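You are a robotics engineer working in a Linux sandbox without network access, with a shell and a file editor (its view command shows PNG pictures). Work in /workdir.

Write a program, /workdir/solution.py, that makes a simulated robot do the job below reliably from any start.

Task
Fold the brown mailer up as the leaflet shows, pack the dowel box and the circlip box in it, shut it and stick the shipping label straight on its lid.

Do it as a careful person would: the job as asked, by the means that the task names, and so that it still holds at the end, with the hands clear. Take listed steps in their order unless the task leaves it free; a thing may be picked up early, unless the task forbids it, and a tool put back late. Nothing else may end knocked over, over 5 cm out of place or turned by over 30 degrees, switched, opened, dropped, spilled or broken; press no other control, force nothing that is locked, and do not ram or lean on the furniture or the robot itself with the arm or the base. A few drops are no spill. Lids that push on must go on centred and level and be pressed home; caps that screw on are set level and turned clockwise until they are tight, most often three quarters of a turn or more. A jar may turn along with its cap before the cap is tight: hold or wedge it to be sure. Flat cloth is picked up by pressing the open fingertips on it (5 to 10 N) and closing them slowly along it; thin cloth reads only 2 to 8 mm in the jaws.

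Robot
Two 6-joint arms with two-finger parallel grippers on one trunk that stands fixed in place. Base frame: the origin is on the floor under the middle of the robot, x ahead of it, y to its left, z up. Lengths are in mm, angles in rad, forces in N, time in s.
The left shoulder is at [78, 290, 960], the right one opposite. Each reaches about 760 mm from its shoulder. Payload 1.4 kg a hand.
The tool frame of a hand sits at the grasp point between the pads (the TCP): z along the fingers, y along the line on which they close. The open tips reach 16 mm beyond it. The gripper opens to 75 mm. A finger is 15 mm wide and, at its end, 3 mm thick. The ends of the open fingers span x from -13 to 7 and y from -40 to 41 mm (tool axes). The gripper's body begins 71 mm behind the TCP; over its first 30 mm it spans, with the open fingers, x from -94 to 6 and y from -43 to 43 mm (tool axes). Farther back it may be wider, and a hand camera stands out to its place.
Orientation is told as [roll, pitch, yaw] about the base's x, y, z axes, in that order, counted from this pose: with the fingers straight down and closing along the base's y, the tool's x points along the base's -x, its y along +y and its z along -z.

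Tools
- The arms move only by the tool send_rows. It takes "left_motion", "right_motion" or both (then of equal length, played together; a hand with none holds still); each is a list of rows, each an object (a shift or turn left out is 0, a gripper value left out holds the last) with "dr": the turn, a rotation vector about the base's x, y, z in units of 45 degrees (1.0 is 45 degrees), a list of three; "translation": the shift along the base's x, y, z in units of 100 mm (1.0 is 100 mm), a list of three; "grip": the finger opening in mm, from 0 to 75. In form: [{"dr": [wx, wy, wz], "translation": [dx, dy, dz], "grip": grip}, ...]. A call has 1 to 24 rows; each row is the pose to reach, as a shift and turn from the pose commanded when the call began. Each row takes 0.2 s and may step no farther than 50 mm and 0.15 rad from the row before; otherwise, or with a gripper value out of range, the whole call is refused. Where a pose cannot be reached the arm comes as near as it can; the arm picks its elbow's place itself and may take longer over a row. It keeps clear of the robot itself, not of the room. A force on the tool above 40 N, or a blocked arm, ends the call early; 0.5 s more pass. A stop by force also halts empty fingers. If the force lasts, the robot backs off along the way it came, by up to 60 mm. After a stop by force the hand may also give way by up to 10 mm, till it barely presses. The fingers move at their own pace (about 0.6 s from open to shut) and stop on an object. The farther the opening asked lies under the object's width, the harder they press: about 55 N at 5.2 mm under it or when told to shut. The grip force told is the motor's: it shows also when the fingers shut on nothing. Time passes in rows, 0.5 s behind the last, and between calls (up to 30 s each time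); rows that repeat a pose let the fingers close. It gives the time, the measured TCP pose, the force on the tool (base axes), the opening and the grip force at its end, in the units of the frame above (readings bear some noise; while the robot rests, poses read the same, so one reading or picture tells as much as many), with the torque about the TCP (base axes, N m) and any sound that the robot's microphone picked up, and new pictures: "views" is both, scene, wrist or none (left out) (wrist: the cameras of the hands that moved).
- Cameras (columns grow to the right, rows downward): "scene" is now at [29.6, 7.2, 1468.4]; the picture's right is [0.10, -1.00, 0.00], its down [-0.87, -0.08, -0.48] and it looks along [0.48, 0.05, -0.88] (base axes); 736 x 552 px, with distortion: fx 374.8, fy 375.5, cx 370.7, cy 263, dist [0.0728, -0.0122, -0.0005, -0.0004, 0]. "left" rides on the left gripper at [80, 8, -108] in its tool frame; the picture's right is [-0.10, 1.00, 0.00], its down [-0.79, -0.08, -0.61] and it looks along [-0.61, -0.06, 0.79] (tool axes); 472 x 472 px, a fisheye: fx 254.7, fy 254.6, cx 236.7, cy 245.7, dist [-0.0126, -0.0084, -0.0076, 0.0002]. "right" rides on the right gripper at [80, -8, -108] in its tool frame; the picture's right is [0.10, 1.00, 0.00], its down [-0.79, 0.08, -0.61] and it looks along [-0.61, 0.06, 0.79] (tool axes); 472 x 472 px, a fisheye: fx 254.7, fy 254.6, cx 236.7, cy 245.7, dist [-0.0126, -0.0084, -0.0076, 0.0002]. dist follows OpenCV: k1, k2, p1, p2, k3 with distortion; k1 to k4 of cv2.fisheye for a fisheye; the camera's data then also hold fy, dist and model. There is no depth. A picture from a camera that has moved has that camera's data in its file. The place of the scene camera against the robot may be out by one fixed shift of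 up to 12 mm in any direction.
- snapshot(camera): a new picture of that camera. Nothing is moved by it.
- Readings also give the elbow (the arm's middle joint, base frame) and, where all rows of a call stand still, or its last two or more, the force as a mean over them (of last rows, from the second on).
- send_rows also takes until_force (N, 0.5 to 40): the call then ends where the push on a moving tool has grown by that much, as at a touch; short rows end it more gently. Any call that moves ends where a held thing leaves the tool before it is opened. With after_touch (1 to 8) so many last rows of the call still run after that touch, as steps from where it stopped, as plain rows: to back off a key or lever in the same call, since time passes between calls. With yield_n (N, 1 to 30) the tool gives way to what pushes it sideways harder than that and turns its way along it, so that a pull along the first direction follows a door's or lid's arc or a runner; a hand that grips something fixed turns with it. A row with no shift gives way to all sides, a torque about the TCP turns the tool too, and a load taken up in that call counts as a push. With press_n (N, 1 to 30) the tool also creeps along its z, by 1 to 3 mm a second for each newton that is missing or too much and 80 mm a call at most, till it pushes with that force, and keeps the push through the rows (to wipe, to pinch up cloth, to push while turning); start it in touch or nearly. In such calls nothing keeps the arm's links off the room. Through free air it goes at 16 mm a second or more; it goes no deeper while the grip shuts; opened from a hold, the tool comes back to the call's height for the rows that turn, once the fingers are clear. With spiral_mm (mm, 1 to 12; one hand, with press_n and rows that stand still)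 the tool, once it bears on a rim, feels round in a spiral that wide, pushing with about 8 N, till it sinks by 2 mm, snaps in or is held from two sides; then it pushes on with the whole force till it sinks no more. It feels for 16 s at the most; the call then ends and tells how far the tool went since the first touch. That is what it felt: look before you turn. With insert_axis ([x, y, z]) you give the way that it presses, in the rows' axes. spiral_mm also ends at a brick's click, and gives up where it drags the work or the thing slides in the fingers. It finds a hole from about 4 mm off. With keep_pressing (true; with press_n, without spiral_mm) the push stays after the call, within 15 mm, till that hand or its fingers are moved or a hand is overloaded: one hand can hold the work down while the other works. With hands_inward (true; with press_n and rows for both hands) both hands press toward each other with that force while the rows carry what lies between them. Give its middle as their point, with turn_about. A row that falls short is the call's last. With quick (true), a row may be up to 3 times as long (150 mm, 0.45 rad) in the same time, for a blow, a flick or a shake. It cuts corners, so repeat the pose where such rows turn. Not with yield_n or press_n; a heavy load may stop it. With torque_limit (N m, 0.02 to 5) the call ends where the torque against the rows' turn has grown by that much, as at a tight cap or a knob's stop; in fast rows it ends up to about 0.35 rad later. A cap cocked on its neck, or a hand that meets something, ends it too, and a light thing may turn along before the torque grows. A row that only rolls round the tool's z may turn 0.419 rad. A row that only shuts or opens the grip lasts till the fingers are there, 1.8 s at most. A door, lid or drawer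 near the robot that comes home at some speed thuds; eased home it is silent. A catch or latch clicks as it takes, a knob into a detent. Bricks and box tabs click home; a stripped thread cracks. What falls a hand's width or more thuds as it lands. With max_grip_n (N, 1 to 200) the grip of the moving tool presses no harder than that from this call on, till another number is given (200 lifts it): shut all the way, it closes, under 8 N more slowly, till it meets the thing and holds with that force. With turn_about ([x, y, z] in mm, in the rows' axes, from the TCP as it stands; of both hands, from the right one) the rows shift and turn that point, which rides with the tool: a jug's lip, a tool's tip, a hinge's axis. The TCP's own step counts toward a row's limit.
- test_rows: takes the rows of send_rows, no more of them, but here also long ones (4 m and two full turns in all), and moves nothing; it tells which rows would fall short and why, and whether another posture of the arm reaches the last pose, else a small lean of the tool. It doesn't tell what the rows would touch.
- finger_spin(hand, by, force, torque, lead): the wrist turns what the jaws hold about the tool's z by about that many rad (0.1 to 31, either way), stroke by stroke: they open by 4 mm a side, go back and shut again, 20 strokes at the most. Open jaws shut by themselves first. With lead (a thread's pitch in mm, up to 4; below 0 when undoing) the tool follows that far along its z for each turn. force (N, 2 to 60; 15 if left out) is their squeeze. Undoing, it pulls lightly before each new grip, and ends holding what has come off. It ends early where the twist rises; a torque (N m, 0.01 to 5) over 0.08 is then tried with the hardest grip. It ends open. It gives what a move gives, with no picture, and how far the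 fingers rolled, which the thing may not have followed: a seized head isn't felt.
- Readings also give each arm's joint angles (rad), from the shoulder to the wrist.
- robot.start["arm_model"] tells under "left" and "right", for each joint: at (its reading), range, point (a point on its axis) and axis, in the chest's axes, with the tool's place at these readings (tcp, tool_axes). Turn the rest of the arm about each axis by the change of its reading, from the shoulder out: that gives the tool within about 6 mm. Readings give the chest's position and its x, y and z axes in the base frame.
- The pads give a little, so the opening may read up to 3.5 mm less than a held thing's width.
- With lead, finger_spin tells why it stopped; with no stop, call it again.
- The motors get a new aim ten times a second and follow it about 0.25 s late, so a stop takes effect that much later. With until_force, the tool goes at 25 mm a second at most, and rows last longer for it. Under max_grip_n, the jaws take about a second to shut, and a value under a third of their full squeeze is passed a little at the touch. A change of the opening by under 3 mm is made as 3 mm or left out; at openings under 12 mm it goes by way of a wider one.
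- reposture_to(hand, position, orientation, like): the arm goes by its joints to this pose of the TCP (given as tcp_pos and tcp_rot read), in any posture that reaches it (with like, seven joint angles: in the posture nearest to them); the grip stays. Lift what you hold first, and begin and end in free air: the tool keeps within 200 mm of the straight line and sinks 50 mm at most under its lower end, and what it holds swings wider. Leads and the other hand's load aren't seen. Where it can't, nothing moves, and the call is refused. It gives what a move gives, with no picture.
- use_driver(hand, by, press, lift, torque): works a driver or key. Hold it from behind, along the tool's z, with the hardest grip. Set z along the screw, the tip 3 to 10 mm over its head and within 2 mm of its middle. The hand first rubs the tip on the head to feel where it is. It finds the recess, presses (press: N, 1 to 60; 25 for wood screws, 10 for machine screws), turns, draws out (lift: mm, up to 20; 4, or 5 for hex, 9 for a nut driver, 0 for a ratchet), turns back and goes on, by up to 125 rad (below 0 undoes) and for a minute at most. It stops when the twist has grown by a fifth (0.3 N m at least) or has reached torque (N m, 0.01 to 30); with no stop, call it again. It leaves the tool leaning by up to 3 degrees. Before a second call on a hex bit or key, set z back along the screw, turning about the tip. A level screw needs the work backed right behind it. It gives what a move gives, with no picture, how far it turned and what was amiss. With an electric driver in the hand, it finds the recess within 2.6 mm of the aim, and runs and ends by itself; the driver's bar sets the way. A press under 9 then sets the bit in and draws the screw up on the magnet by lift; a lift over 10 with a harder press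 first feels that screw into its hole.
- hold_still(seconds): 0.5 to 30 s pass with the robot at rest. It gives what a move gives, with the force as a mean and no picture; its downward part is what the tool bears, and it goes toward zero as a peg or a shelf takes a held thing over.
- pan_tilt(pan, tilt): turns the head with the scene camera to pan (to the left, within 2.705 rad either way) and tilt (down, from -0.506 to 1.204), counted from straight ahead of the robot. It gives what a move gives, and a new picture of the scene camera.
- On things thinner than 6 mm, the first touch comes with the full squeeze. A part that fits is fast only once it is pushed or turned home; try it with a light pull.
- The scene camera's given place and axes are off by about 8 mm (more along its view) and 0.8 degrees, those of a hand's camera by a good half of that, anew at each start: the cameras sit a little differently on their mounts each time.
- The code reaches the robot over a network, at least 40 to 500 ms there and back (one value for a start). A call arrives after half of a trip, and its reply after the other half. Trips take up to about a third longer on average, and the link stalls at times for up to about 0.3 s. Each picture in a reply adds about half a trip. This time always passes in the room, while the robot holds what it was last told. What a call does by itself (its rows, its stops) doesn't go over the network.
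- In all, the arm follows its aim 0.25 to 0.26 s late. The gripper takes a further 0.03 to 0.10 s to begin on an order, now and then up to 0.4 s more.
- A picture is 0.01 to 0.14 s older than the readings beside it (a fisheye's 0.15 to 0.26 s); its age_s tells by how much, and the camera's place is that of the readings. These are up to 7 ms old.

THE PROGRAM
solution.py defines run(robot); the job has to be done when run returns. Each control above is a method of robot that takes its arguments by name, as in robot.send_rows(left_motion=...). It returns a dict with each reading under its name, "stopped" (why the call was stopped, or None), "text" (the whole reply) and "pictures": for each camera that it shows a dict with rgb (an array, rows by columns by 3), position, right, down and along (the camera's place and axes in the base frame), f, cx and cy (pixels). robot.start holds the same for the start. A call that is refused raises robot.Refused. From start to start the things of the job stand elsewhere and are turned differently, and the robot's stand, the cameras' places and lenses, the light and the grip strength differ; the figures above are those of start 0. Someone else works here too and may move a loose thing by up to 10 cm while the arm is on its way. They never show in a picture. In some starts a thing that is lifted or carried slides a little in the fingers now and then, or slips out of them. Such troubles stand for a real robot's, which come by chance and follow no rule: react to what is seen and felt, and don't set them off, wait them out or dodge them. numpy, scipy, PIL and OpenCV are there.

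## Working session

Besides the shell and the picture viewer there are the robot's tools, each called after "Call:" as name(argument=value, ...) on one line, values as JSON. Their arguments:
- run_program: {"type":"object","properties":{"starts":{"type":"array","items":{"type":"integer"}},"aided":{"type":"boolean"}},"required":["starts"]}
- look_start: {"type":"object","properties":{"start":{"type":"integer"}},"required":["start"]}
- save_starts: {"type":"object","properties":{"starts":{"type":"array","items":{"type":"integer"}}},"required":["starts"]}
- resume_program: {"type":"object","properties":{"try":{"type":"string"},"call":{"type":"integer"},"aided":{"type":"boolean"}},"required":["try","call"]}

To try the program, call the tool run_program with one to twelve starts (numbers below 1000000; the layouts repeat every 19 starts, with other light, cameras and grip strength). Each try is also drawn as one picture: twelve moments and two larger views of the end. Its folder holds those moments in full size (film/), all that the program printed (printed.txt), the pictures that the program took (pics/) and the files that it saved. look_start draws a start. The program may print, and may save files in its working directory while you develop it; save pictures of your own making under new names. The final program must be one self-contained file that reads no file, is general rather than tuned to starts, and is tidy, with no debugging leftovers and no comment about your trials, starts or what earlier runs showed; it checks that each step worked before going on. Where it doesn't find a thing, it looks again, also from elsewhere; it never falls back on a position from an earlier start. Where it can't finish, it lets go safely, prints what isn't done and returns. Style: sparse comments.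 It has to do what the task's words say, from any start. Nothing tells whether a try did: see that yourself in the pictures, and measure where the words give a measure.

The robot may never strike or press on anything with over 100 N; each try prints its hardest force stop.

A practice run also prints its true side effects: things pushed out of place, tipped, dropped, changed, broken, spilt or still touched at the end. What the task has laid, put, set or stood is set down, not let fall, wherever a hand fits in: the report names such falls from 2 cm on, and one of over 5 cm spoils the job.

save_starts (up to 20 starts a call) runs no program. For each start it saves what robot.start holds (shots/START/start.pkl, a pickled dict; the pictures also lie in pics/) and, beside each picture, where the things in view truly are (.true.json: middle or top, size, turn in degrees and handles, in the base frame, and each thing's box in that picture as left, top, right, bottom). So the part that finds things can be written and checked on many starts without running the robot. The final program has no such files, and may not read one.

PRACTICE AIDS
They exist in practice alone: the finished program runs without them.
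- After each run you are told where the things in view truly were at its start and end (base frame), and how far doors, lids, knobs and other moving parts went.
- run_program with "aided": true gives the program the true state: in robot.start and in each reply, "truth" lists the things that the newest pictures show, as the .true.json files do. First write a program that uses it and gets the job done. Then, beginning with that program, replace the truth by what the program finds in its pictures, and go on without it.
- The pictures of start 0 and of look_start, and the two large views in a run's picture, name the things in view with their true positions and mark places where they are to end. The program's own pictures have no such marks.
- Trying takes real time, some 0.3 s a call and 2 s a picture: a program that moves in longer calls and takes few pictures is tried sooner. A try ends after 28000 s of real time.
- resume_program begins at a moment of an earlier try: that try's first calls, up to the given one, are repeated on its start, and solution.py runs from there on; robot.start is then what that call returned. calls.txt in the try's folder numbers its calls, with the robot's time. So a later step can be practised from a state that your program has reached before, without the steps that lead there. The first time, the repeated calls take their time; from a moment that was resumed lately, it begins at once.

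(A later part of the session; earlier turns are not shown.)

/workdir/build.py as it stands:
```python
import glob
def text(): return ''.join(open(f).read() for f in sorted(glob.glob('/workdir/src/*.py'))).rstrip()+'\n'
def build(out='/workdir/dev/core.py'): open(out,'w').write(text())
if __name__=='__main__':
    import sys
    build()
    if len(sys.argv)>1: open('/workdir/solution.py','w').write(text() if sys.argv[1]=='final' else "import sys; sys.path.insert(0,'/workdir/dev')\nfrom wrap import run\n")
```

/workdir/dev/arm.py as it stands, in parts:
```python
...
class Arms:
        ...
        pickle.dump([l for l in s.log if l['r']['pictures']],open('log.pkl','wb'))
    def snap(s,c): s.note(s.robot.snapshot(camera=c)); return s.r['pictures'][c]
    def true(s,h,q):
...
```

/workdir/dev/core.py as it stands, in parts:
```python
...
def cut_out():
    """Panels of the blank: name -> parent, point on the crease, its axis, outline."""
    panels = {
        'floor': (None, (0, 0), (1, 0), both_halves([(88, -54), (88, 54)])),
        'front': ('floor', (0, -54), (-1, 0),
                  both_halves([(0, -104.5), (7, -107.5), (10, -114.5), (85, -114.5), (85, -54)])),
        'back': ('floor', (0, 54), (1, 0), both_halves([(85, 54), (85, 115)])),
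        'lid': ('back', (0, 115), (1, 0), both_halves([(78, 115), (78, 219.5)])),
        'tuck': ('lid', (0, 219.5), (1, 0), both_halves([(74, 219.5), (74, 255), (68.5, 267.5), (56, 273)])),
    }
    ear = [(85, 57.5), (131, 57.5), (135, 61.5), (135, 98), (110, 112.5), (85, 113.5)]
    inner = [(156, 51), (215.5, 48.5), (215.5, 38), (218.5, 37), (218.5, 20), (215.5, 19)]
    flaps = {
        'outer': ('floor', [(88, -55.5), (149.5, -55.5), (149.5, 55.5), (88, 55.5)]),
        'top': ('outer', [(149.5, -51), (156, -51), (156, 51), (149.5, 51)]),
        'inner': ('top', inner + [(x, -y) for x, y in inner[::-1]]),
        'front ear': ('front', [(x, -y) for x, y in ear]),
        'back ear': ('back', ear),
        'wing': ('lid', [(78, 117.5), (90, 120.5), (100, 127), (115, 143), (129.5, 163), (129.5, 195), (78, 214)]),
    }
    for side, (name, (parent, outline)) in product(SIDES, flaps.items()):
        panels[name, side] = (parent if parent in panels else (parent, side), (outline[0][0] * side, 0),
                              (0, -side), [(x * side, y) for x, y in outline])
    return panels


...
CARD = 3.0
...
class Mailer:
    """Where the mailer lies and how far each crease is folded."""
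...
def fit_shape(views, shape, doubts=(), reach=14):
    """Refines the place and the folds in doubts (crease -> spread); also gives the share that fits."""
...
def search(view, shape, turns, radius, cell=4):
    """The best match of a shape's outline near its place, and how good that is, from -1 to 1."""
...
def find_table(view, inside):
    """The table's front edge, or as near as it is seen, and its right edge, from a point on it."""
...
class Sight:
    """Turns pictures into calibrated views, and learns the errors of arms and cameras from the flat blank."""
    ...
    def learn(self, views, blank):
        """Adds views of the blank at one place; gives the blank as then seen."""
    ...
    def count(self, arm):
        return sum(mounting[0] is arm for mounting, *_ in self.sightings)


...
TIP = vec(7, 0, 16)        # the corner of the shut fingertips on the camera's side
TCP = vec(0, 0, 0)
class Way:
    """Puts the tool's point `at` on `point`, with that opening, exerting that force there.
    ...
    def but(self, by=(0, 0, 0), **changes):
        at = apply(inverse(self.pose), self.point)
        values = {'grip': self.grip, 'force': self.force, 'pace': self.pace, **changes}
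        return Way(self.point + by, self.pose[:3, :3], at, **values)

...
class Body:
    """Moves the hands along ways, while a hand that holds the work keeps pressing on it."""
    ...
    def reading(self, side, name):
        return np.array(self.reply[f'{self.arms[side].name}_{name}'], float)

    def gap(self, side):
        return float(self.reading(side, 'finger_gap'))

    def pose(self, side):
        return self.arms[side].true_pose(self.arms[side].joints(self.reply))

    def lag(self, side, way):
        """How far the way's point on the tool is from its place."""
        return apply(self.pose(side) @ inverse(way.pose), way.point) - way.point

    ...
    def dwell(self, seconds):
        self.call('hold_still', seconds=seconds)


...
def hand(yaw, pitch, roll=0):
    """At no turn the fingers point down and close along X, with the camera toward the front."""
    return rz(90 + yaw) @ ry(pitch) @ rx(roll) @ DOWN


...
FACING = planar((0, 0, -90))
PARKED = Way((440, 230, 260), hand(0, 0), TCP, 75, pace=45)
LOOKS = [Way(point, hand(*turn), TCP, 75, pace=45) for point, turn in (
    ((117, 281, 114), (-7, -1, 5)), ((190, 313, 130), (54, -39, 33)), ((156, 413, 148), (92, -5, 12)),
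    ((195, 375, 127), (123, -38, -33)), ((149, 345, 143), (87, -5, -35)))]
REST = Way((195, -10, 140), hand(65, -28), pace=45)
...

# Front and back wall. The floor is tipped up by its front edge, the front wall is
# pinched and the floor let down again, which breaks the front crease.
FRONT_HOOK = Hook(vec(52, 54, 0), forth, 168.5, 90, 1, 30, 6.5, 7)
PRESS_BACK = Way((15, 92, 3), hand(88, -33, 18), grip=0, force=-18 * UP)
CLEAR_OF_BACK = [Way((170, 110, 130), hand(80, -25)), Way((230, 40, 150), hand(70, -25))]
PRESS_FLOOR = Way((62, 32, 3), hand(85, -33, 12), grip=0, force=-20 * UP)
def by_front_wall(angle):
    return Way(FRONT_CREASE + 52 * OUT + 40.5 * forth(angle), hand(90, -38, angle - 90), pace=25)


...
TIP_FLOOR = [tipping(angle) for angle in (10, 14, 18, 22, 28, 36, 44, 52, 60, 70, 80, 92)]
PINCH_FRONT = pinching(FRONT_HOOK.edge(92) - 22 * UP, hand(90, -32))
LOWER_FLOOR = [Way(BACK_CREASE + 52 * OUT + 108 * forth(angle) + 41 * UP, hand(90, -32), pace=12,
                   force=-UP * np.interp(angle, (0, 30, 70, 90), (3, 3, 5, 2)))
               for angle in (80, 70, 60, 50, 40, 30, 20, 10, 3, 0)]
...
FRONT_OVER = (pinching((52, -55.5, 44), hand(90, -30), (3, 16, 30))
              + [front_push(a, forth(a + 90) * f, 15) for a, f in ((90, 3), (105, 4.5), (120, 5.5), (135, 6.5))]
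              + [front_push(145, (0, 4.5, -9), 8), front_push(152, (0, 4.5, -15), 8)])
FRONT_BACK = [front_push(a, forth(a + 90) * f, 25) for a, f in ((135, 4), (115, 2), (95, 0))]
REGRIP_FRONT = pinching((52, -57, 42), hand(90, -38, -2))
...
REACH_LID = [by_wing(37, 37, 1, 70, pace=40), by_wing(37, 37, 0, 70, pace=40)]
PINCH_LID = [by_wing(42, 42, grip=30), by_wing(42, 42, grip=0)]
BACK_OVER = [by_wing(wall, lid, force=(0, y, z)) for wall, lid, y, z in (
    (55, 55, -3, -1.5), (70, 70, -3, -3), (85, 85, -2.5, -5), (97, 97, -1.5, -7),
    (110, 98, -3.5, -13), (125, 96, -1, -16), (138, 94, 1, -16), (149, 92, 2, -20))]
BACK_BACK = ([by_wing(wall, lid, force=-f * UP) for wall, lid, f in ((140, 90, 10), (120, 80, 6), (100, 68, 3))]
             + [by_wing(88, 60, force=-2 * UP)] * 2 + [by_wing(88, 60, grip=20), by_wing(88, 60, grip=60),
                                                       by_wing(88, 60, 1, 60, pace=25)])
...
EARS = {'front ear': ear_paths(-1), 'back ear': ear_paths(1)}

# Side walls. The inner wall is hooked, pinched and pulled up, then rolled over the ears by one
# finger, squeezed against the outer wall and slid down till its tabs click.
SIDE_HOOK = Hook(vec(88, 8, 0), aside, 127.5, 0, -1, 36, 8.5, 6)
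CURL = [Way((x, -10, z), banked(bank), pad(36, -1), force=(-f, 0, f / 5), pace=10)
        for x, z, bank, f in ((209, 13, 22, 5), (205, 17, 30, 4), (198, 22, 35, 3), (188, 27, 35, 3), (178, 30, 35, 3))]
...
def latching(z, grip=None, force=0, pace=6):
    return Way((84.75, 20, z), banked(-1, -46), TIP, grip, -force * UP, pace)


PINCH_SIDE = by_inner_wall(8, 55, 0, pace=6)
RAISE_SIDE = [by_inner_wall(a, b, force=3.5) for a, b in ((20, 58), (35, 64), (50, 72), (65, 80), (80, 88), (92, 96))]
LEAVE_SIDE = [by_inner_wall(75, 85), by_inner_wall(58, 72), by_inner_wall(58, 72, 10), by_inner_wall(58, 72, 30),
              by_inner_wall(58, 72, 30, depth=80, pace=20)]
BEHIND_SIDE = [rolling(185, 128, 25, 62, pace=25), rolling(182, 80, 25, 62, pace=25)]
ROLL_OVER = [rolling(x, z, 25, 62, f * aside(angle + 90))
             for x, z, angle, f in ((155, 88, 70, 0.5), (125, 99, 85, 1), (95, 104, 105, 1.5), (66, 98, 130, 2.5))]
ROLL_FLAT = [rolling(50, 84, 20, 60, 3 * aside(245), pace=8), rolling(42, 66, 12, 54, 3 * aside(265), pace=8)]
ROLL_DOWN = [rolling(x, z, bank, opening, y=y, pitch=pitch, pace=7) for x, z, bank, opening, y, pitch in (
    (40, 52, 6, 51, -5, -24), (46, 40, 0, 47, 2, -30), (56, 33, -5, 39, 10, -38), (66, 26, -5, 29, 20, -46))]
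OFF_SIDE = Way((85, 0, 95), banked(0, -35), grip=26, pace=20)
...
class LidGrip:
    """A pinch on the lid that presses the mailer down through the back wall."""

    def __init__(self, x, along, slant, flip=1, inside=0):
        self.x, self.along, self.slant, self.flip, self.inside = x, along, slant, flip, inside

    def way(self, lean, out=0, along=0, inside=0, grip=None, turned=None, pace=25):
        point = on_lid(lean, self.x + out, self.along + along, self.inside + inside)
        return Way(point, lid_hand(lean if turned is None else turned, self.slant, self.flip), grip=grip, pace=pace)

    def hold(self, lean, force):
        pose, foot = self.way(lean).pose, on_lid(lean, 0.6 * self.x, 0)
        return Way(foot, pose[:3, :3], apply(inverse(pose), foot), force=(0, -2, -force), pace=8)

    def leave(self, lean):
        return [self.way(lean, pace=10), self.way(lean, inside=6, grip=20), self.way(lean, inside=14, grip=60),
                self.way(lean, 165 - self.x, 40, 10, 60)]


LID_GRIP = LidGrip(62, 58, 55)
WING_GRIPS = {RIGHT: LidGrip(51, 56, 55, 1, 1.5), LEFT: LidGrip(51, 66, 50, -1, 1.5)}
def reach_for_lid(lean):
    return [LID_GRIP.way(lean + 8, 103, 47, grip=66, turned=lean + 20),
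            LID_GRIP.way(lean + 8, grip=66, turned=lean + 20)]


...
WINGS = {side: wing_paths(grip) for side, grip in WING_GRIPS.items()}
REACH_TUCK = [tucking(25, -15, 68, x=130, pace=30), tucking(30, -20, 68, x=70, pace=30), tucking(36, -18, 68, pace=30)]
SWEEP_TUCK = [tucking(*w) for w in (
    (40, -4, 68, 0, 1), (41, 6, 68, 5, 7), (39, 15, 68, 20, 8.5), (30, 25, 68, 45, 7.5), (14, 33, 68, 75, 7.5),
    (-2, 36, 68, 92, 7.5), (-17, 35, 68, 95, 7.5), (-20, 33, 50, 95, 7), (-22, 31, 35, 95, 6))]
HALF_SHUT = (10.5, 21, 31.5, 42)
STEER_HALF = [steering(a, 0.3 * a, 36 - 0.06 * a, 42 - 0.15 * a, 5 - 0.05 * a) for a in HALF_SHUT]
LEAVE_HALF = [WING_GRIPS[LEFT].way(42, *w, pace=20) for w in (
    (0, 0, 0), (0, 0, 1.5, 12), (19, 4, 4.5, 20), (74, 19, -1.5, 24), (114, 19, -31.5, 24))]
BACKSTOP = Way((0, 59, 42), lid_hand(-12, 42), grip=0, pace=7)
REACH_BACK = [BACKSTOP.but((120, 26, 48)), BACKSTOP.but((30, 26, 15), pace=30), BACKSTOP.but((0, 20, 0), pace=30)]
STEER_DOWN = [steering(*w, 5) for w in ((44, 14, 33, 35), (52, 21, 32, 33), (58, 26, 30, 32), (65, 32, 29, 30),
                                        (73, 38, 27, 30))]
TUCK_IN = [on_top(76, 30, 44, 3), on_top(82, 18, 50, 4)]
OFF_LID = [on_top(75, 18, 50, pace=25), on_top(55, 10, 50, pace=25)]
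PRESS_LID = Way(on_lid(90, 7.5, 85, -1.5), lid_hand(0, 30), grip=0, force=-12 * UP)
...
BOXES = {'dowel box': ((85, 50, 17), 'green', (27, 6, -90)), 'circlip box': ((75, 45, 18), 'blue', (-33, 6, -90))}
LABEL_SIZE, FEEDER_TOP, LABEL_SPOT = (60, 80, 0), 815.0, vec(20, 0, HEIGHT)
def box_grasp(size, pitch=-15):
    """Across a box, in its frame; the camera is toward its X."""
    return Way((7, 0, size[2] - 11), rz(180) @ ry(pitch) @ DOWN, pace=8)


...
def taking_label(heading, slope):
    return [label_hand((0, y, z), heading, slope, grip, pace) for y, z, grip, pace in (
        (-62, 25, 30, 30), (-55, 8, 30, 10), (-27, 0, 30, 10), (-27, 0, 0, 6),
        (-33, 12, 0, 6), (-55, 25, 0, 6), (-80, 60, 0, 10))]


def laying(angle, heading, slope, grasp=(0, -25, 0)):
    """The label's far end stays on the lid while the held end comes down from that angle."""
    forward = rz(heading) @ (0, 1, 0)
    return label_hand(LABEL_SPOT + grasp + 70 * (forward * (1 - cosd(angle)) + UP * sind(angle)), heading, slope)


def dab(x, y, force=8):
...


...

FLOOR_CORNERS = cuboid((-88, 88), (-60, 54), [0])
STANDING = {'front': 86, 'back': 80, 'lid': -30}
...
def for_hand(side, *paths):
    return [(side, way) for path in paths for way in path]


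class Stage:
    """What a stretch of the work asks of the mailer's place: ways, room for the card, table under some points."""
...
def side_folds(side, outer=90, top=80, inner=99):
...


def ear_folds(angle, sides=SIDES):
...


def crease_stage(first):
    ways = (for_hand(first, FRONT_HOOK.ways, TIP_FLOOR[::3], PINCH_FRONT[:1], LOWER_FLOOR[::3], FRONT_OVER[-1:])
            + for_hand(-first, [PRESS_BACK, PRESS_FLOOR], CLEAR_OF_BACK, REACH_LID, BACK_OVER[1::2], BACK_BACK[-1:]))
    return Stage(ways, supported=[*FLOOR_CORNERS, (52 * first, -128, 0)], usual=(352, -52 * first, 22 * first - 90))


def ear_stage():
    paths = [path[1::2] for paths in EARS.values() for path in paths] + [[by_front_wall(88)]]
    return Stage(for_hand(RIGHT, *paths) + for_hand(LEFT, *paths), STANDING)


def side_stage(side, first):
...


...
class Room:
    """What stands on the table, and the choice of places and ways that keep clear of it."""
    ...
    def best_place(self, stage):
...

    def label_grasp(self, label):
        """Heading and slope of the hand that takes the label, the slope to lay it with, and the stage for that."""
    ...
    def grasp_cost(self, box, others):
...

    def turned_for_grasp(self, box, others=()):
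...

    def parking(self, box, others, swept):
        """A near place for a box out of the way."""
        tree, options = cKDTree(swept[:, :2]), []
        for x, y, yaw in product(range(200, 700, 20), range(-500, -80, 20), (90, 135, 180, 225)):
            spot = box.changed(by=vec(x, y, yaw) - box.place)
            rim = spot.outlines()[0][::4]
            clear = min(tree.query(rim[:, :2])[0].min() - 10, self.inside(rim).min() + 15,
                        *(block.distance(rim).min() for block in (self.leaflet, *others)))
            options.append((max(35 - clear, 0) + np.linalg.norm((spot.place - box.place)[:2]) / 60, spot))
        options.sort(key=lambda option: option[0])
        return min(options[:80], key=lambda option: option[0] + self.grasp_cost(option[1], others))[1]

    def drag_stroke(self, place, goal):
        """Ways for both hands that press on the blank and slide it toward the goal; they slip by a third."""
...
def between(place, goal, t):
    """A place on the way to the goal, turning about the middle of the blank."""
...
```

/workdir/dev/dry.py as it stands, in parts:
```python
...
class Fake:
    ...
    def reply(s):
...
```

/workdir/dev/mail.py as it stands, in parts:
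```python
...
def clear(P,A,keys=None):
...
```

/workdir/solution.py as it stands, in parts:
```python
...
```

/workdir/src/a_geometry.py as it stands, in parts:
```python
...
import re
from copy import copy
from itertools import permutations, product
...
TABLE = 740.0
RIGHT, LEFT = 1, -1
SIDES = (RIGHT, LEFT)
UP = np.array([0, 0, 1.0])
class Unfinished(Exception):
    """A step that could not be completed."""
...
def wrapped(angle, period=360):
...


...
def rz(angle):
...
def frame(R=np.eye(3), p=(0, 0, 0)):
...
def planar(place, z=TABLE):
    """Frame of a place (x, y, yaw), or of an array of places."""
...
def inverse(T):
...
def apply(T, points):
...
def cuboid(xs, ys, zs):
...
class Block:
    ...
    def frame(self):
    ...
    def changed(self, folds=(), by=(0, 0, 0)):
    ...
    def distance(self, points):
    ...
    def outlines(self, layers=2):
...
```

```bash
cd /workdir; python - <<'E'
p='src/h_plan.py'; s=open(p).read()
a=s.index('def crease_stage'); b=s.index('def ear_stage')
s=s[:a]+'''def front_stage(first):
    ways = (for_hand(first, FRONT_HOOK.ways, TIP_FLOOR[::3], PINCH_FRONT[:1], LOWER_FLOOR[::3], FRONT_OVER[-1:])
            + for_hand(-first, [PRESS_BACK, PRESS_FLOOR], CLEAR_OF_BACK))
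    return Stage(ways, supported=[*FLOOR_CORNERS, (52 * first, -119, 0)], usual=(352, -52 * first, 22 * first - 90))


def back_stage(first):
    ways = for_hand(first, [by_front_wall(88)]) + for_hand(-first, REACH_LID, BACK_OVER[1::2], BACK_BACK[-1:])
    return Stage(ways, {'front': 86, 'back': 35}, usual=(360, -40 * first, 15 * first - 90))


'''+s[b:]
s=s.replace("FLOOR_CORNERS = cuboid((-88, 88), (-60, 54), [0])","FLOOR_CORNERS = cuboid((-88, 88), (-54, 54), [0])")
s=s.replace('''    def parking(self''','''    def pull(self, box):
        """Shut fingers, leaning toward the shoulder, get behind a far box and draw it nearer."""
        toward = box.frame[:3, 3] - self.arms[RIGHT].base
        heading = np.degrees(np.arctan2(toward[1], toward[0]))
        T = planar((*box.place[:2], heading - 90))
        depth = apply(inverse(T), box.outlines()[0])[:, 1].max()
        way = Way((0, depth + 16, 5), hand(90, 0, -38), (-3, 0, 15), 0, pace=10)
        nearer = np.hypot(*toward[:2]) - 490
        return [way.but(by).placed(T) for by in (35 * UP, TCP, (0, -16 - nearer, 0), (0, -nearer, 35))]

    def parking(self''')
open(p,'w').write(s)
E
cat > src/i_job.py <<'E'
# ---------------------------------------------------------------- the job

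ONE_LAYER, TWO_LAYERS = (1.0, 3.9), (3.9, 8.0)
HEAD_TILT = 1.08


def expect(condition, trouble):
    if not condition:
        raise Unfinished(trouble)


class Job:
    """The steps of the job. `first` is the hand that begins the folding."""

    def __init__(self, robot):
        self.body = Body(robot)
        self.sight = Sight(list(self.body.arms.values()))
        self.mailer = self.room = self.label = self.first = self.label_grasp = None
        self.boxes, self.exits = {}, {}

    # ---- moving in the mailer's frame

    def placed(self, side, ways):
        return [way.placed(self.mailer.frame, side) for way in ways]

    def move(self, side, ways, wait=0):
        self.body.move({side: self.placed(side, ways)}, wait)

    def travel(self, side, way, height=110):
        self.body.travel({side: way.placed(self.mailer.frame, side)}, TABLE + height)

    def rest(self, side):
        self.travel(side, REST)

    def pinch(self, side, ways, layers=ONE_LAYER):
        self.move(side, ways, wait=3)
        return layers[0] < self.body.gap(side) < layers[1]

    def press(self, side, way, height=100):
        self.travel(side, way.but(12 * UP, force=TCP), height)
        hold = self.body.holds[side] = self.body.press(side, way.placed(self.mailer.frame, side))
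        self.exits[side] = [hold.but(force=TCP, pace=20), hold.but(28 * UP, force=TCP, pace=20)]

    def hold(self, side, way, leave):
        """The hand, which has pinched the card, takes over the holding."""
        self.body.holds[side], = self.placed(side, [way])
        self.exits[side] = self.placed(side, leave)
        self.body.move({side: [self.body.holds[side]]}, wait=1)

    def release(self, side):
        if self.body.holds.pop(side, None):
            self.body.move({side: self.exits.pop(side)})

    def hold_front(self, side, angle):
        way = by_front_wall(angle)
        self.hold(side, way.but(force=-13 * UP, pace=8),
                  [way.but(grip=10), way.but(grip=24), way.but(45 * UP, grip=24)])

    def take_front(self, side, angle):
        for _ in range(3):
            way = by_front_wall(angle)
            self.travel(side, way.but(45 * UP, grip=34))
            self.move(side, [way])
            if self.pinch(side, [way.but(grip=0)]):
                self.hold_front(side, angle)
                return self.hand_over(side)
            self.move(side, [way.but(grip=34), way.but(45 * UP)])
            self.rest(side)
            self.look()
        raise Unfinished('the front wall could not be gripped')

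    def take_lid(self, side, lean, force):
        for _ in range(3):
            now = self.mailer.folds['back'] + self.mailer.folds['lid'] - 90
            far, near = reach_for_lid(now)
            self.travel(side, far)
            self.move(side, [near])
            if self.pinch(side, [near.but(grip=30), near.but(grip=0)]):
                self.hold(side, LID_GRIP.hold(lean, force), LID_GRIP.leave(lean))
                self.fold({'back': 91, 'lid': lean - 1})
                return self.hand_over(side)
            self.move(side, [near.but(grip=66), far])
            self.look({'lid': 15})
        raise Unfinished('the lid could not be gripped')

    def hand_over(self, side):
        if -side in self.body.holds:
            self.release(-side)
            self.rest(-side)
        self.look()

    def carry(self, stage, angle):
        """The hand on the front wall slides the mailer to a place that suits the stage."""
        side, = self.body.holds
        goal = self.room.best_place(stage)
        for _ in range(3):
            if self.room.cost(self.mailer.place, stage) < self.room.cost(goal, stage) + 3:
                return
            way = by_front_wall(angle).but(force=-1.5 * UP, pace=12)
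            places = np.linspace(self.mailer.place, self.mailer.place + wrapped(goal - self.mailer.place), 6)
            self.mailer = Mailer(goal, self.mailer.folds)
            self.rest(-side)
            self.body.move({side: [way.placed(planar(place), side) for place in places]}, wait=1)
            self.hold_front(side, angle)
            self.look(reach=20)

    # ---- looking

    def view(self, side=None):
        arm = self.body.arms.get(side)
        return self.sight.view(self.body.call('snapshot', camera=arm.name if arm else 'scene'), arm)

    def fold(self, folds):
        self.mailer = self.mailer.changed(folds)

    def look(self, doubts=(), reach=10):
        """Brings the mailer's place, and the folds in doubt, up to date."""
        views = [self.view()]
        mailer, share = fit_shape(views, self.mailer, doubts, reach)
        if share < 0.5:
            mailer, _ = search(views[0], self.mailer, range(-30, 31, 3), 130)
            mailer, share = fit_shape(views, mailer, doubts, reach)
        expect(share > 0.3, 'the mailer is not seen as it should be')
        self.mailer = mailer

    def park(self):
        self.body.travel({side: PARKED.placed(FACING, side) for side in SIDES}, TABLE + 200)

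    def find(self, name, finder, view):
        """What the finder sees in the view, or else with the hands away and the head turned."""
        found = finder(view)
        if found is None:
            self.park()
            for pan in (0, -0.35, 0.35):
                self.body.call('pan_tilt', pan=pan, tilt=HEAD_TILT)
                found = finder(self.view())
                if found:
                    break
            self.body.call('pan_tilt', pan=0, tilt=HEAD_TILT)
        expect(found, f'the {name} was not found')
        return found

    def find_box(self, name, view):
        return self.find(name, lambda seen: find_box(seen, *BOXES[name][:2]), view)

    def find_label(self, view):
        return self.find('label', lambda seen: find_label(seen, LABEL_SIZE, FEEDER_TOP), view)

    def calibrate(self, looks, views=()):
        views = list(views)
        for way in looks:
            self.body.travel({side: way.placed(FACING, side) for side in SIDES}, TABLE + 100)
            self.body.dwell(0.5)
            views += [self.view(side) for side in SIDES]
        self.mailer = self.sight.learn(views, self.mailer)

    def survey(self):
        self.park()
        self.body.call('pan_tilt', pan=0, tilt=HEAD_TILT)
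        view = self.view()
        self.mailer = self.find('mailer', find_blank, view)
        self.calibrate(LOOKS, [view])
        expect(min(map(self.sight.count, self.body.arms.values())) >= 2, 'the hands\' cameras did not see the mailer')
        self.label = self.find_label(view)
        self.room = Room(self.body.arms, find_table(view, self.mailer.place), self.find('leaflet', find_leaflet, view),
                         self.label)
        self.boxes = {name: self.find_box(name, view) for name in BOXES}
        self.label_grasp = self.room.label_grasp(self.label)

        def cost(side):
            stages = (front_stage(side), back_stage(side), side_stage(-side, True))
            turn = wrapped(stages[0].usual[2] - self.mailer.place[2])
            return sum(self.room.cost(self.room.best_place(stage), stage) for stage in stages) + abs(turn) / 45

        self.first = min(SIDES, key=cost)

    # ---- the boxes

    def others(self, name):
        return [box for other, box in self.boxes.items() if other != name]

    def pick_box(self, name):
        """Gives the grasp in the frame of the box."""
        body, size = self.body, BOXES[name][0]
        grasp = box_grasp(size)
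        for _ in range(6):
            box = self.boxes[name] = self.room.turned_for_grasp(self.boxes[name], self.others(name))
            if np.hypot(*(box.place[:2] - body.arms[RIGHT].base[:2])) > 520 and self.room.grasp_cost(box, ()) > 10:
                above, *ways = self.room.pull(box)
                body.travel({RIGHT: above})
                body.move({RIGHT: ways})
            else:
                body.travel({RIGHT: grasp.but((-12, 0, 75), grip=75, pace=30).placed(box.frame)})
                body.dwell(0.5)
                view = self.view(RIGHT)
                seen, value = search(view, box, range(-10, 11, 5), 20, 2)
                seen, share = fit_shape([view], seen, reach=6)
                if value > 0.5 and share > 0.35:
                    way = grasp.but(grip=size[1] + 22).placed(seen.frame)
                    body.move({RIGHT: [way.but(22 * UP, pace=25), way]}, wait=1)
                    body.move({RIGHT: [way.but(-body.lag(RIGHT, way) * 0.7, grip=0)]}, wait=4)
                    if self.holds_box(name):
                        held = Way(TCP, np.eye(3), TCP)
                        held.pose = inverse(seen.frame) @ body.pose(RIGHT)
                        body.move({RIGHT: [way.but(40 * UP, grip=None, pace=15)]})
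                        if self.holds_box(name):
                            return grasp
                    body.move({RIGHT: [way.but(grip=75), way.but(60 * UP, pace=25)]})
            body.travel({RIGHT: PARKED.placed(FACING)})
            self.boxes[name] = self.find_box(name, self.view())
        raise Unfinished(f'the {name} could not be picked up')

    def holds_box(self, name):
        return abs(self.body.gap(RIGHT) + 1 - BOXES[name][0][1]) < 4

    def put_box(self, name, T, height, opening):
        """Sets the held box down in that frame; tells whether it was still in the hand."""
        body, size = self.body, BOXES[name][0]
        way = box_grasp(size).placed(T)
        above = way.but(height * UP, pace=25)
        body.travel({RIGHT: above}, above.point[2])
        body.move({RIGHT: [above]}, wait=1)
        if not self.holds_box(name):
            return False
        way = way.but(-body.lag(RIGHT, above) * (0.7, 0.7, 0))
        body.move({RIGHT: [way.but(12 * UP, pace=14), way.but(force=-2 * UP, pace=4)]}, wait=1)
        held = self.holds_box(name)
        body.move({RIGHT: [way.but(grip=size[1] + opening)]}, wait=2)
        body.move({RIGHT: [way.but(20 * UP), way.but(height * UP, pace=20)]})
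        return held

    def clear_table(self):
        """Moves the boxes that lie where the mailer or a hand will pass."""
        room, first = self.room, self.first
        stages = [front_stage(first), back_stage(first), ear_stage(), side_stage(-first, True),
                  side_stage(first, False), self.label_grasp[-1]]
        places = [room.best_place(stage) for stage in stages]
        dragged = [between(self.mailer.place, places[0], t) for t in np.linspace(0.1, 1, 10)]
        swept = room.swept(stages + [Stage([])] * len(dragged), places + dragged)
        for name in sorted(BOXES, key=lambda name: self.boxes[name].place[0]):
            for _ in range(3):
                if self.boxes[name].distance(swept).min() > 22:
                    break
                self.pick_box(name)
                spot = room.parking(self.boxes[name], self.others(name), swept)
                if self.put_box(name, spot.frame, 45, 20):
                    self.boxes[name] = spot
                    break
                self.park()
                self.boxes[name] = self.find_box(name, self.view())

    # ---- folding

    def drag_blank(self):
        stage = front_stage(self.first)
        goal = self.room.best_place(stage)
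        aside = {side: Way((235, 330, 130), hand(50, -20), grip=0, pace=45).placed(FACING, side) for side in SIDES}
        self.body.travel(aside)
        self.look(reach=14)
        for _ in range(12):
            off = abs(wrapped(goal - self.mailer.place))
            if (off < (25, 25, 6)).all() and self.room.cost(self.mailer.place, stage) < self.room.cost(goal, stage) + 3:
                break
            paths, end = self.room.drag_stroke(self.mailer.place, goal)
            self.body.travel({side: path[0].but(12 * UP, force=TCP, pace=30) for side, path in paths.items()},
                             TABLE + 50)
            self.body.move({side: [path[0].but(-2 * UP, force=TCP, pace=5), path[0].but(force=-6 * UP, pace=8), *path,
                                   path[-1].but(force=-UP), path[-1].but(25 * UP, force=TCP)]
                            for side, path in paths.items()})
            self.body.travel(aside, TABLE + 60)
            self.mailer = Mailer(end)
            self.look(reach=20)
        expect((off < (40, 40, 10)).all(), 'the mailer could not be brought within reach')
        self.calibrate(LOOKS[1:3], [self.view()])

    def hook(self, side, hook):
        """Tells whether the pad got under the flap's edge."""
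        self.travel(side, hook.above, 95)
        self.move(side, hook.land)
        self.move(side, hook.pick)
        outward = self.mailer.frame[:3, :3] @ (hook.out * (side, 1, 1))
        if self.body.lag(side, *self.placed(side, hook.pick[-1:])) @ outward > -14:
            self.move(side, hook.walk)
            if self.body.lag(side, *self.placed(side, hook.walk[-1:])) @ outward > -14:
                return True
        self.move(side, [hook.above.but(30 * UP)])
        return False

    def raise_front(self):
        side = self.first
        self.press(-side, PRESS_BACK)
        for _ in range(4):
            self.rest(side)
            self.look({'back': 3})
            if self.hook(side, FRONT_HOOK):
                self.move(side, TIP_FLOOR, wait=1)
                if self.pinch(side, PINCH_FRONT):
                    break
        else:
            raise Unfinished('the front wall could not be lifted')
        self.release(-side)
        self.move(-side, CLEAR_OF_BACK)
        self.move(side, LOWER_FLOOR, wait=1)
        self.fold({'front': 88, 'back': 33})
        self.look({'back': 8})
        self.press(-side, PRESS_FLOOR, 120)
        self.move(side, FRONT_OVER, wait=2)
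        self.body.dwell(6)
        self.move(side, FRONT_BACK)
        self.fold({'front': 87, 'back': 35, ('front ear', RIGHT): -13, ('front ear', LEFT): -13})
        self.look({'back': 5})
        expect(self.pinch(side, REGRIP_FRONT), 'the front wall does not stand')
        self.hold_front(side, 88)
        self.hand_over(side)

    def raise_back(self):
        side = -self.first
        self.carry(back_stage(self.first), 88)
        self.travel(side, REACH_LID[0], 120)
        self.move(side, REACH_LID[1:], wait=1)
        expect(self.pinch(side, PINCH_LID), 'the lid could not be gripped')
        self.move(side, BACK_OVER, wait=1)
        self.body.dwell(6)
        self.move(side, BACK_BACK)
        self.rest(side)
        self.fold({'back': 82, 'lid': -30, **ear_folds(-13)})
        self.look({'back': 8, 'lid': 8})

    def fold_ear(self, side, ear):
        near, push, leave = EARS[ear]
        for _ in range(3):
            self.travel(side, near[0])
            self.move(side, near[1:] + push, wait=1)
            self.body.dwell(3)
            self.move(side, leave)
            self.rest(side)
            self.fold({(ear, side): 85})
            self.look({(ear, side): 20, 'back': 6, 'lid': 6})
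            if self.mailer.folds[ear, side] > 60:
                return
        raise Unfinished(f'a {ear} could not be folded in')

    def fold_ears(self):
        self.carry(ear_stage(), 88)
        for side in (-self.first, self.first):
            if side in self.body.holds:
                self.take_front(-side, 88)
            for ear in EARS:
                self.fold_ear(side, ear)

    def raise_side(self, side):
        for _ in range(4):
            if self.hook(side, SIDE_HOOK):
                self.move(side, CURL, wait=1)
                if self.pinch(side, [PINCH_SIDE]):
                    self.move(side, RAISE_SIDE, wait=1)
                    self.move(side, LEAVE_SIDE)
                    self.fold(side_folds(side, 46, 8, 5))
                    return
            self.rest(side)
            self.look()
        raise Unfinished('a side wall could not be lifted')

    def latch_side(self, side):
        body = self.body
        self.move(side, BEHIND_SIDE + ROLL_OVER, wait=1)
        self.move(side, ROLL_FLAT, wait=1)
        self.move(side, ROLL_DOWN, wait=1)
        clicks = body.clicks
        for _ in range(3):
            self.move(side, [latching(24, 0)], wait=4)
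            self.move(side, [latching(24, 8.8)], wait=4)
            for force in (10, 16, 22):
                self.move(side, [latching(14, 8.8, force, 5)], wait=1)
                if body.clicks > clicks:
                    break
            z = apply(body.pose(side), TIP)[2] - TABLE
            self.move(side, [latching(z + 2, pace=12), latching(z + 4, 20), latching(z + 4, 20), latching(28)])
            if body.clicks > clicks:
                break
        self.move(side, [OFF_SIDE])
        self.rest(side)
        expect(body.clicks > clicks, 'an inner wall did not lock')
        self.fold({**side_folds(side), **ear_folds(90, [side]), 'front': 90, 'back': 91})

    def first_side(self):
        side = -self.first
        self.carry(side_stage(side, True), 88)
        self.take_lid(-side, -25, 12)
        self.raise_side(side)
        self.latch_side(side)
        self.look()

    def second_side(self):
        side = self.first
        self.take_front(-side, 93)
        self.carry(side_stage(side, False), 93)
        self.raise_side(side)
        self.latch_side(side)
        self.look({'lid': 8})

    def pack(self):
        self.carry(self.label_grasp[-1], 93)
        for side in SIDES:
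            self.release(side)
            self.rest(side)
        self.look({'lid': 8})
        for name, (_, _, place) in BOXES.items():
            for _ in range(3):
                self.body.travel({RIGHT: PARKED.placed(FACING)})
                self.boxes[name] = self.find_box(name, self.view())
                self.pick_box(name)
                self.look()
                if self.put_box(name, self.mailer.frame @ planar(place, CARD), 78, 7):
                    break
            else:
                raise Unfinished(f'the {name} kept slipping')
            del self.boxes[name]
        self.rest(RIGHT)
        self.look()

    # ---- the lid

    def fold_wing(self, side):
        grip, (near, sweep) = WING_GRIPS[side], WINGS[side]
        for _ in range(3):
            self.travel(side, near[0], 130)
            self.move(side, near[1:])
            self.move(side, sweep)
            if self.pinch(side, [grip.way(0, grip=0, pace=6)], TWO_LAYERS):
                self.hold(side, grip.hold(0, 18 if grip.flip > 0 else 12), grip.leave(0))
                self.fold({('wing', side): 172})
                return
            self.move(side, grip.leave(0))
            self.look()
        raise Unfinished('a wing of the lid could not be folded')

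    def fold_wings(self):
        self.take_lid(LEFT, 0, 18)
        self.fold_wing(RIGHT)
        self.release(LEFT)
        self.move(LEFT, [Way((200, 20, 190), hand(yaw, 0)) for yaw in (60, 0, -40)])
        self.look()
        self.fold_wing(LEFT)
        self.release(RIGHT)
        self.fold({('wing', RIGHT): 104})
        self.look()

    def shut_lid(self):
        body = self.body
        self.move(RIGHT, REACH_TUCK)
        body.move({RIGHT: self.placed(RIGHT, SWEEP_TUCK)}, share=0.55)
        turning = [WING_GRIPS[LEFT].hold(lean, 10) for lean in HALF_SHUT]
        body.move({RIGHT: self.placed(RIGHT, STEER_HALF), LEFT: self.placed(LEFT, turning)}, wait=1)
        del body.holds[LEFT]
        self.move(LEFT, LEAVE_HALF)
        self.move(LEFT, [Way((190, 40, 150), hand(yaw, 0, roll), grip=0) for yaw, roll in ((-60, 25), (0, 20), (50, 5))]
                  + REACH_BACK)
        self.fold({'lid': 41, 'tuck': 114, ('wing', LEFT): 103})
        self.look()
        stop = BACKSTOP.but(force=(0, -3, 0))
        body.move({RIGHT: self.placed(RIGHT, STEER_DOWN + TUCK_IN),
                   LEFT: self.placed(LEFT, [stop] * len(STEER_DOWN) + [BACKSTOP] * len(TUCK_IN))}, wait=1)
        body.move({RIGHT: self.placed(RIGHT, OFF_LID),
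                   LEFT: self.placed(LEFT, [BACKSTOP.but((20, 20, 10), pace=25), BACKSTOP.but((190, 11, 68), pace=25)])})
        self.fold({'lid': 84, 'tuck': 96})
        self.press(RIGHT, PRESS_LID, 90)
        self.release(RIGHT)
        self.rest(RIGHT)
        self.fold({'lid': 90, 'tuck': 88})
        self.look({'lid': 8})

    # ---- the label

    def take_label(self):
        body, (heading, slope, *_) = self.body, self.label_grasp
        self.label = self.find_label(self.view())
        ways = [way.placed(self.label.frame) for way in taking_label(heading, slope)]
        body.travel({LEFT: ways[0]}, TABLE + 165)
        body.move({LEFT: ways[1:3]}, wait=1)
        body.move({LEFT: ways[3:4]}, wait=3)
        body.move({LEFT: ways[4:]}, wait=1)

    def stick_label(self):
        body, (heading, _, slope, _) = self.body, self.label_grasp
        T = self.mailer.frame
        lay = [laying(angle, heading, slope).placed(T) for angle in (43, 35, 25, 15, 5)]
        body.travel({LEFT: lay[0].but(25 * UP)}, TABLE + 160)
        body.move({LEFT: lay}, wait=1)
        self.press(RIGHT, dab(0, 25))
        backward = T[:3, :3] @ rz(heading) @ (0, -1, 0)
        body.move({LEFT: [lay[-1].but(grip=8)]}, wait=3, share=0)
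        body.move({LEFT: [lay[-1].but(15 * backward + 2 * UP, pace=5), lay[-1].but(45 * backward + 10 * UP, pace=5),
                          lay[-1].but(45 * backward + 60 * UP, pace=30)]}, share=0)
        body.travel({LEFT: PARKED.placed(FACING, LEFT)}, TABLE + 150)
        for x, y in ((0, 0), (-18, -28), (18, -28), (18, 28), (-18, 28)):
            self.release(RIGHT)
            self.press(RIGHT, dab(x, y), 75)
        self.release(RIGHT)
        self.park()

    def let_go(self):
        """Opens the hands where they are and lifts them away."""
        body = self.body
        body.holds.clear()
        for side in SIDES:
            here = Way(apply(body.pose(side), TIP), body.pose(side)[:3, :3], grip=min(body.gap(side) + 25, 75), pace=15)
            body.move({side: [here]}, wait=2)
            body.move({side: [here.but(body.pose(side)[:3, 2] * -40), here.but(body.pose(side)[:3, 2] * -40 + 60 * UP)]})

    def steps(self):
        return [('finding the things', self.survey), ('making room', self.clear_table),
                ('bringing the mailer within reach', self.drag_blank), ('the front wall', self.raise_front),
                ('the back wall', self.raise_back), ('the ears', self.fold_ears), ('one side', self.first_side),
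                ('the other side', self.second_side), ('packing', self.pack), ('the wings', self.fold_wings),
                ('shutting the lid', self.shut_lid), ('taking the label', self.take_label),
                ('sticking the label on', self.stick_label)]


def run(robot):
    job = Job(robot)
    steps = job.steps()
    for done, (_, step) in enumerate(steps):
        try:
            step()
        except (Unfinished, robot.Refused) as trouble:
            print(f'Stopped because {trouble}. Not done: ' + ', '.join(name for name, _ in steps[done:]) + '.')
            with suppress(Unfinished, robot.Refused):
                job.let_go()
            return
    print('The mailer is folded, packed, shut and labelled.')
E
sed -i 's/^from copy import copy/from contextlib import suppress\nfrom copy import copy/' src/a_geometry.py
cat > dev/wrap.py <<'E'
# development wrapper: logs, truth comparison, state pickles for resuming
import sys,os,glob,pickle,time,inspect,json,types
import numpy as np, cv2
here=os.path.dirname(os.path.abspath(__file__))
import core
from core import *
np.set_printoptions(precision=0,suppress=True,linewidth=200)
CFG=json.load(open('/workdir/dev/cfg.json'))
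class S: n=0; A={}; M=None; things={}; out=None; job=None; t0=time.time()
def log(*a):
    print(S.n,*a,file=S.out,flush=True)
def short(n): return ''.join(w[0] for w in n.split()[2:]) if n.count(' ')>2 else 'lid'
def where():
    return '/'.join(f.function for f in inspect.stack(0)[::-1] if f.filename.endswith('core.py') and f.function not in('move','send','call','<lambda>','<listcomp>','<dictcomp>'))[-46:]
def truth_line():
    o=''
    if S.M is not None: o+='M%.0f,%.0f,%.0f'%tuple(S.M[:3])+(' z%.0f t%s'%tuple(S.M[3:]) if S.M[3]>742.5 else '')
    ch={k:v for k,v in S.A.items() if abs(v-S.P.get(k,0))>2.5}; S.P.update(ch)
    return o+' '+' '.join(f'{k}={v:.0f}' for k,v in ch.items())
S.P={}
_call=Body.call
def call(self,control,**k):
    r=_call(self,control,**k); S.n+=1
    for t in r.get('truth',[]):
        if 'now' in t: S.A[short(t['name'])]=t['now']
        elif t['name']=='brown mailer': S.M=(*t['centre'][:2],t['yaw'],t['centre'][2],t['tilt'])
        elif 'centre' in t: S.things[t['name']]=t
    odd=[l for l in r['text'].split('\n') if l and not l.startswith(('time_s','left_','right_','chest','head','stops so far','left joints','right joints'))]
    if odd and control in('send_rows','hold_still'): log('!!',' | '.join(odd)[:230])
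    return r
Body.call=call
_move=Body.move
def move(self,paths,wait=0,share=0.7):
    try: _move(self,paths,wait,share)
    finally:
        w=where(); o=w
        if not w.endswith('travel'):
            R=S.job.mailer.frame[:3,:3] if S.job.mailer else np.eye(3)
            for side,p in paths.items():
                P=apply(inverse(S.job.mailer.frame),p[-1].point)
                o+=f" {'R' if side>0 else 'L'}{P} lag{R.T@self.lag(side,p[-1])} f{R.T@self.reading(side,'force')} g{self.gap(side):.1f}"
            log(o,truth_line())
Body.move=move
_view=Job.view
def view(self,side=None):
    v=_view(self,side); name=self.body.arms[side].name if side else 'scene'
    pic=dict(v.lens); pic['rgb']=cv2.imencode('.png',np.asarray(pic['rgb']))[1]
    r={k:x for k,x in self.body.reply.items() if k not in('pictures','arm_model')}
    pickle.dump(dict(pic=pic,name=name,reply=r,side=side,sight=self.sight,mailer=self.mailer,A=dict(S.A),M=S.M,things=dict(S.things),where=where()),open(f'v{S.n:03d}{name[0]}.pkl','wb'))
    return v
Job.view=view
NAMES={'front':'fw','back':'bw','lid':'lid','tuck':'tf'}
for s,c in((1,'r'),(-1,'l')): NAMES.update({('outer',s):c+'ow',('top',s):c+'wt',('inner',s):c+'iw',('front ear',s):c+'fe',('back ear',s):c+'be',('wing',s):c+'lw'})
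_fit=core.fit_shape
def fit(views,shape,doubts=(),reach=14):
    m,share=_fit(views,shape,doubts,reach); o=f'  fit {shape.ink} {m.place} share {share:.2f}'
    if shape.ink=='card' and S.M is not None:
        e=wrapped(m.place-S.M[:3]); o+=' err %.1f,%.1f,%.1f '%tuple(e)+' '.join(f'{NAMES[k]}={m.folds[k]:.0f}({S.A.get(NAMES[k],0):.0f})' for k in dict(doubts))
    for n,ink in(('dowel box','green'),('circlip box','blue'),('shipping label','paper')):
        if shape.ink==ink and n in S.things:
            t=S.things[n]; c=m.frame[:3,3]; o+=' err %.1f,%.1f,%.1f'%(c[0]-t['centre'][0],c[1]-t['centre'][1],wrapped(np.degrees(np.arctan2(m.frame[1,0],m.frame[0,0]))-t['yaw'],180))
    log(o,f'[{len(views)}]'); return m,share
core.fit_shape=fit
_look=Job.look
def look(self,*a,**k):
    if CFG.get('wrist') and not getattr(S,'dry',0):
        for side in self.body.holds: self.view(side)
    _look(self,*a,**k)
Job.look=look
def key(r): return np.r_[r['left_joint angles'],r['right_joint angles'],r['time_s']*.001]
def run(robot):
    S.out=open('log.txt','w'); job=S.job=Job(robot); begin=0
    if robot.start['time_s']>0:
        best=(9,None)
        for f in sorted(glob.glob('/workdir/runs/*/state*.key'))[::-1][:400]:
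            e=abs(np.loadtxt(f)-key(robot.start)).max()
            if e<best[0]-1e-4: best=(e,f)
        st=pickle.load(open(best[1][:-3]+'pkl','rb')); job=S.job=st['job']; job.body.robot=robot; begin=st['step']; S.n=st['n']; S.A,S.M,S.things=st['truth']
        log('restored',best)
    for i,(name,step) in list(enumerate(job.steps()))[begin:CFG.get('until',99)]:
        job.body.robot=None; rep=job.body.reply; job.body.reply={**rep,'pictures':{}}
        pickle.dump(dict(job=job,step=i,n=S.n,truth=(S.A,S.M,S.things)),open(f'state{i:02d}.pkl','wb')); np.savetxt(f'state{i:02d}.key',key(rep)); job.body.robot=robot
        log('==',i,name,'t=%.0f real=%.0f'%(rep['time_s'],time.time()-S.t0))
        try: step()
        except (Unfinished,robot.Refused) as e:
            log('FAILED',e); print('FAILED',i,name,e,'call',S.n)
            if not getattr(S,'dry',0):
                for side in (None,1,-1): job.view(side)
            return
    log('== end',' '.join(f'{k}={v:.0f}' for k,v in S.A.items()),{k:(t['centre'],t['yaw'],t['tilt']) for k,t in S.things.items()},'t=%.0f real=%.0f'%(job.body.reply['time_s'],time.time()-S.t0)); print('end')
E
echo '{"wrist":1}' > dev/cfg.json; python build.py
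```

```text
(no output)
```

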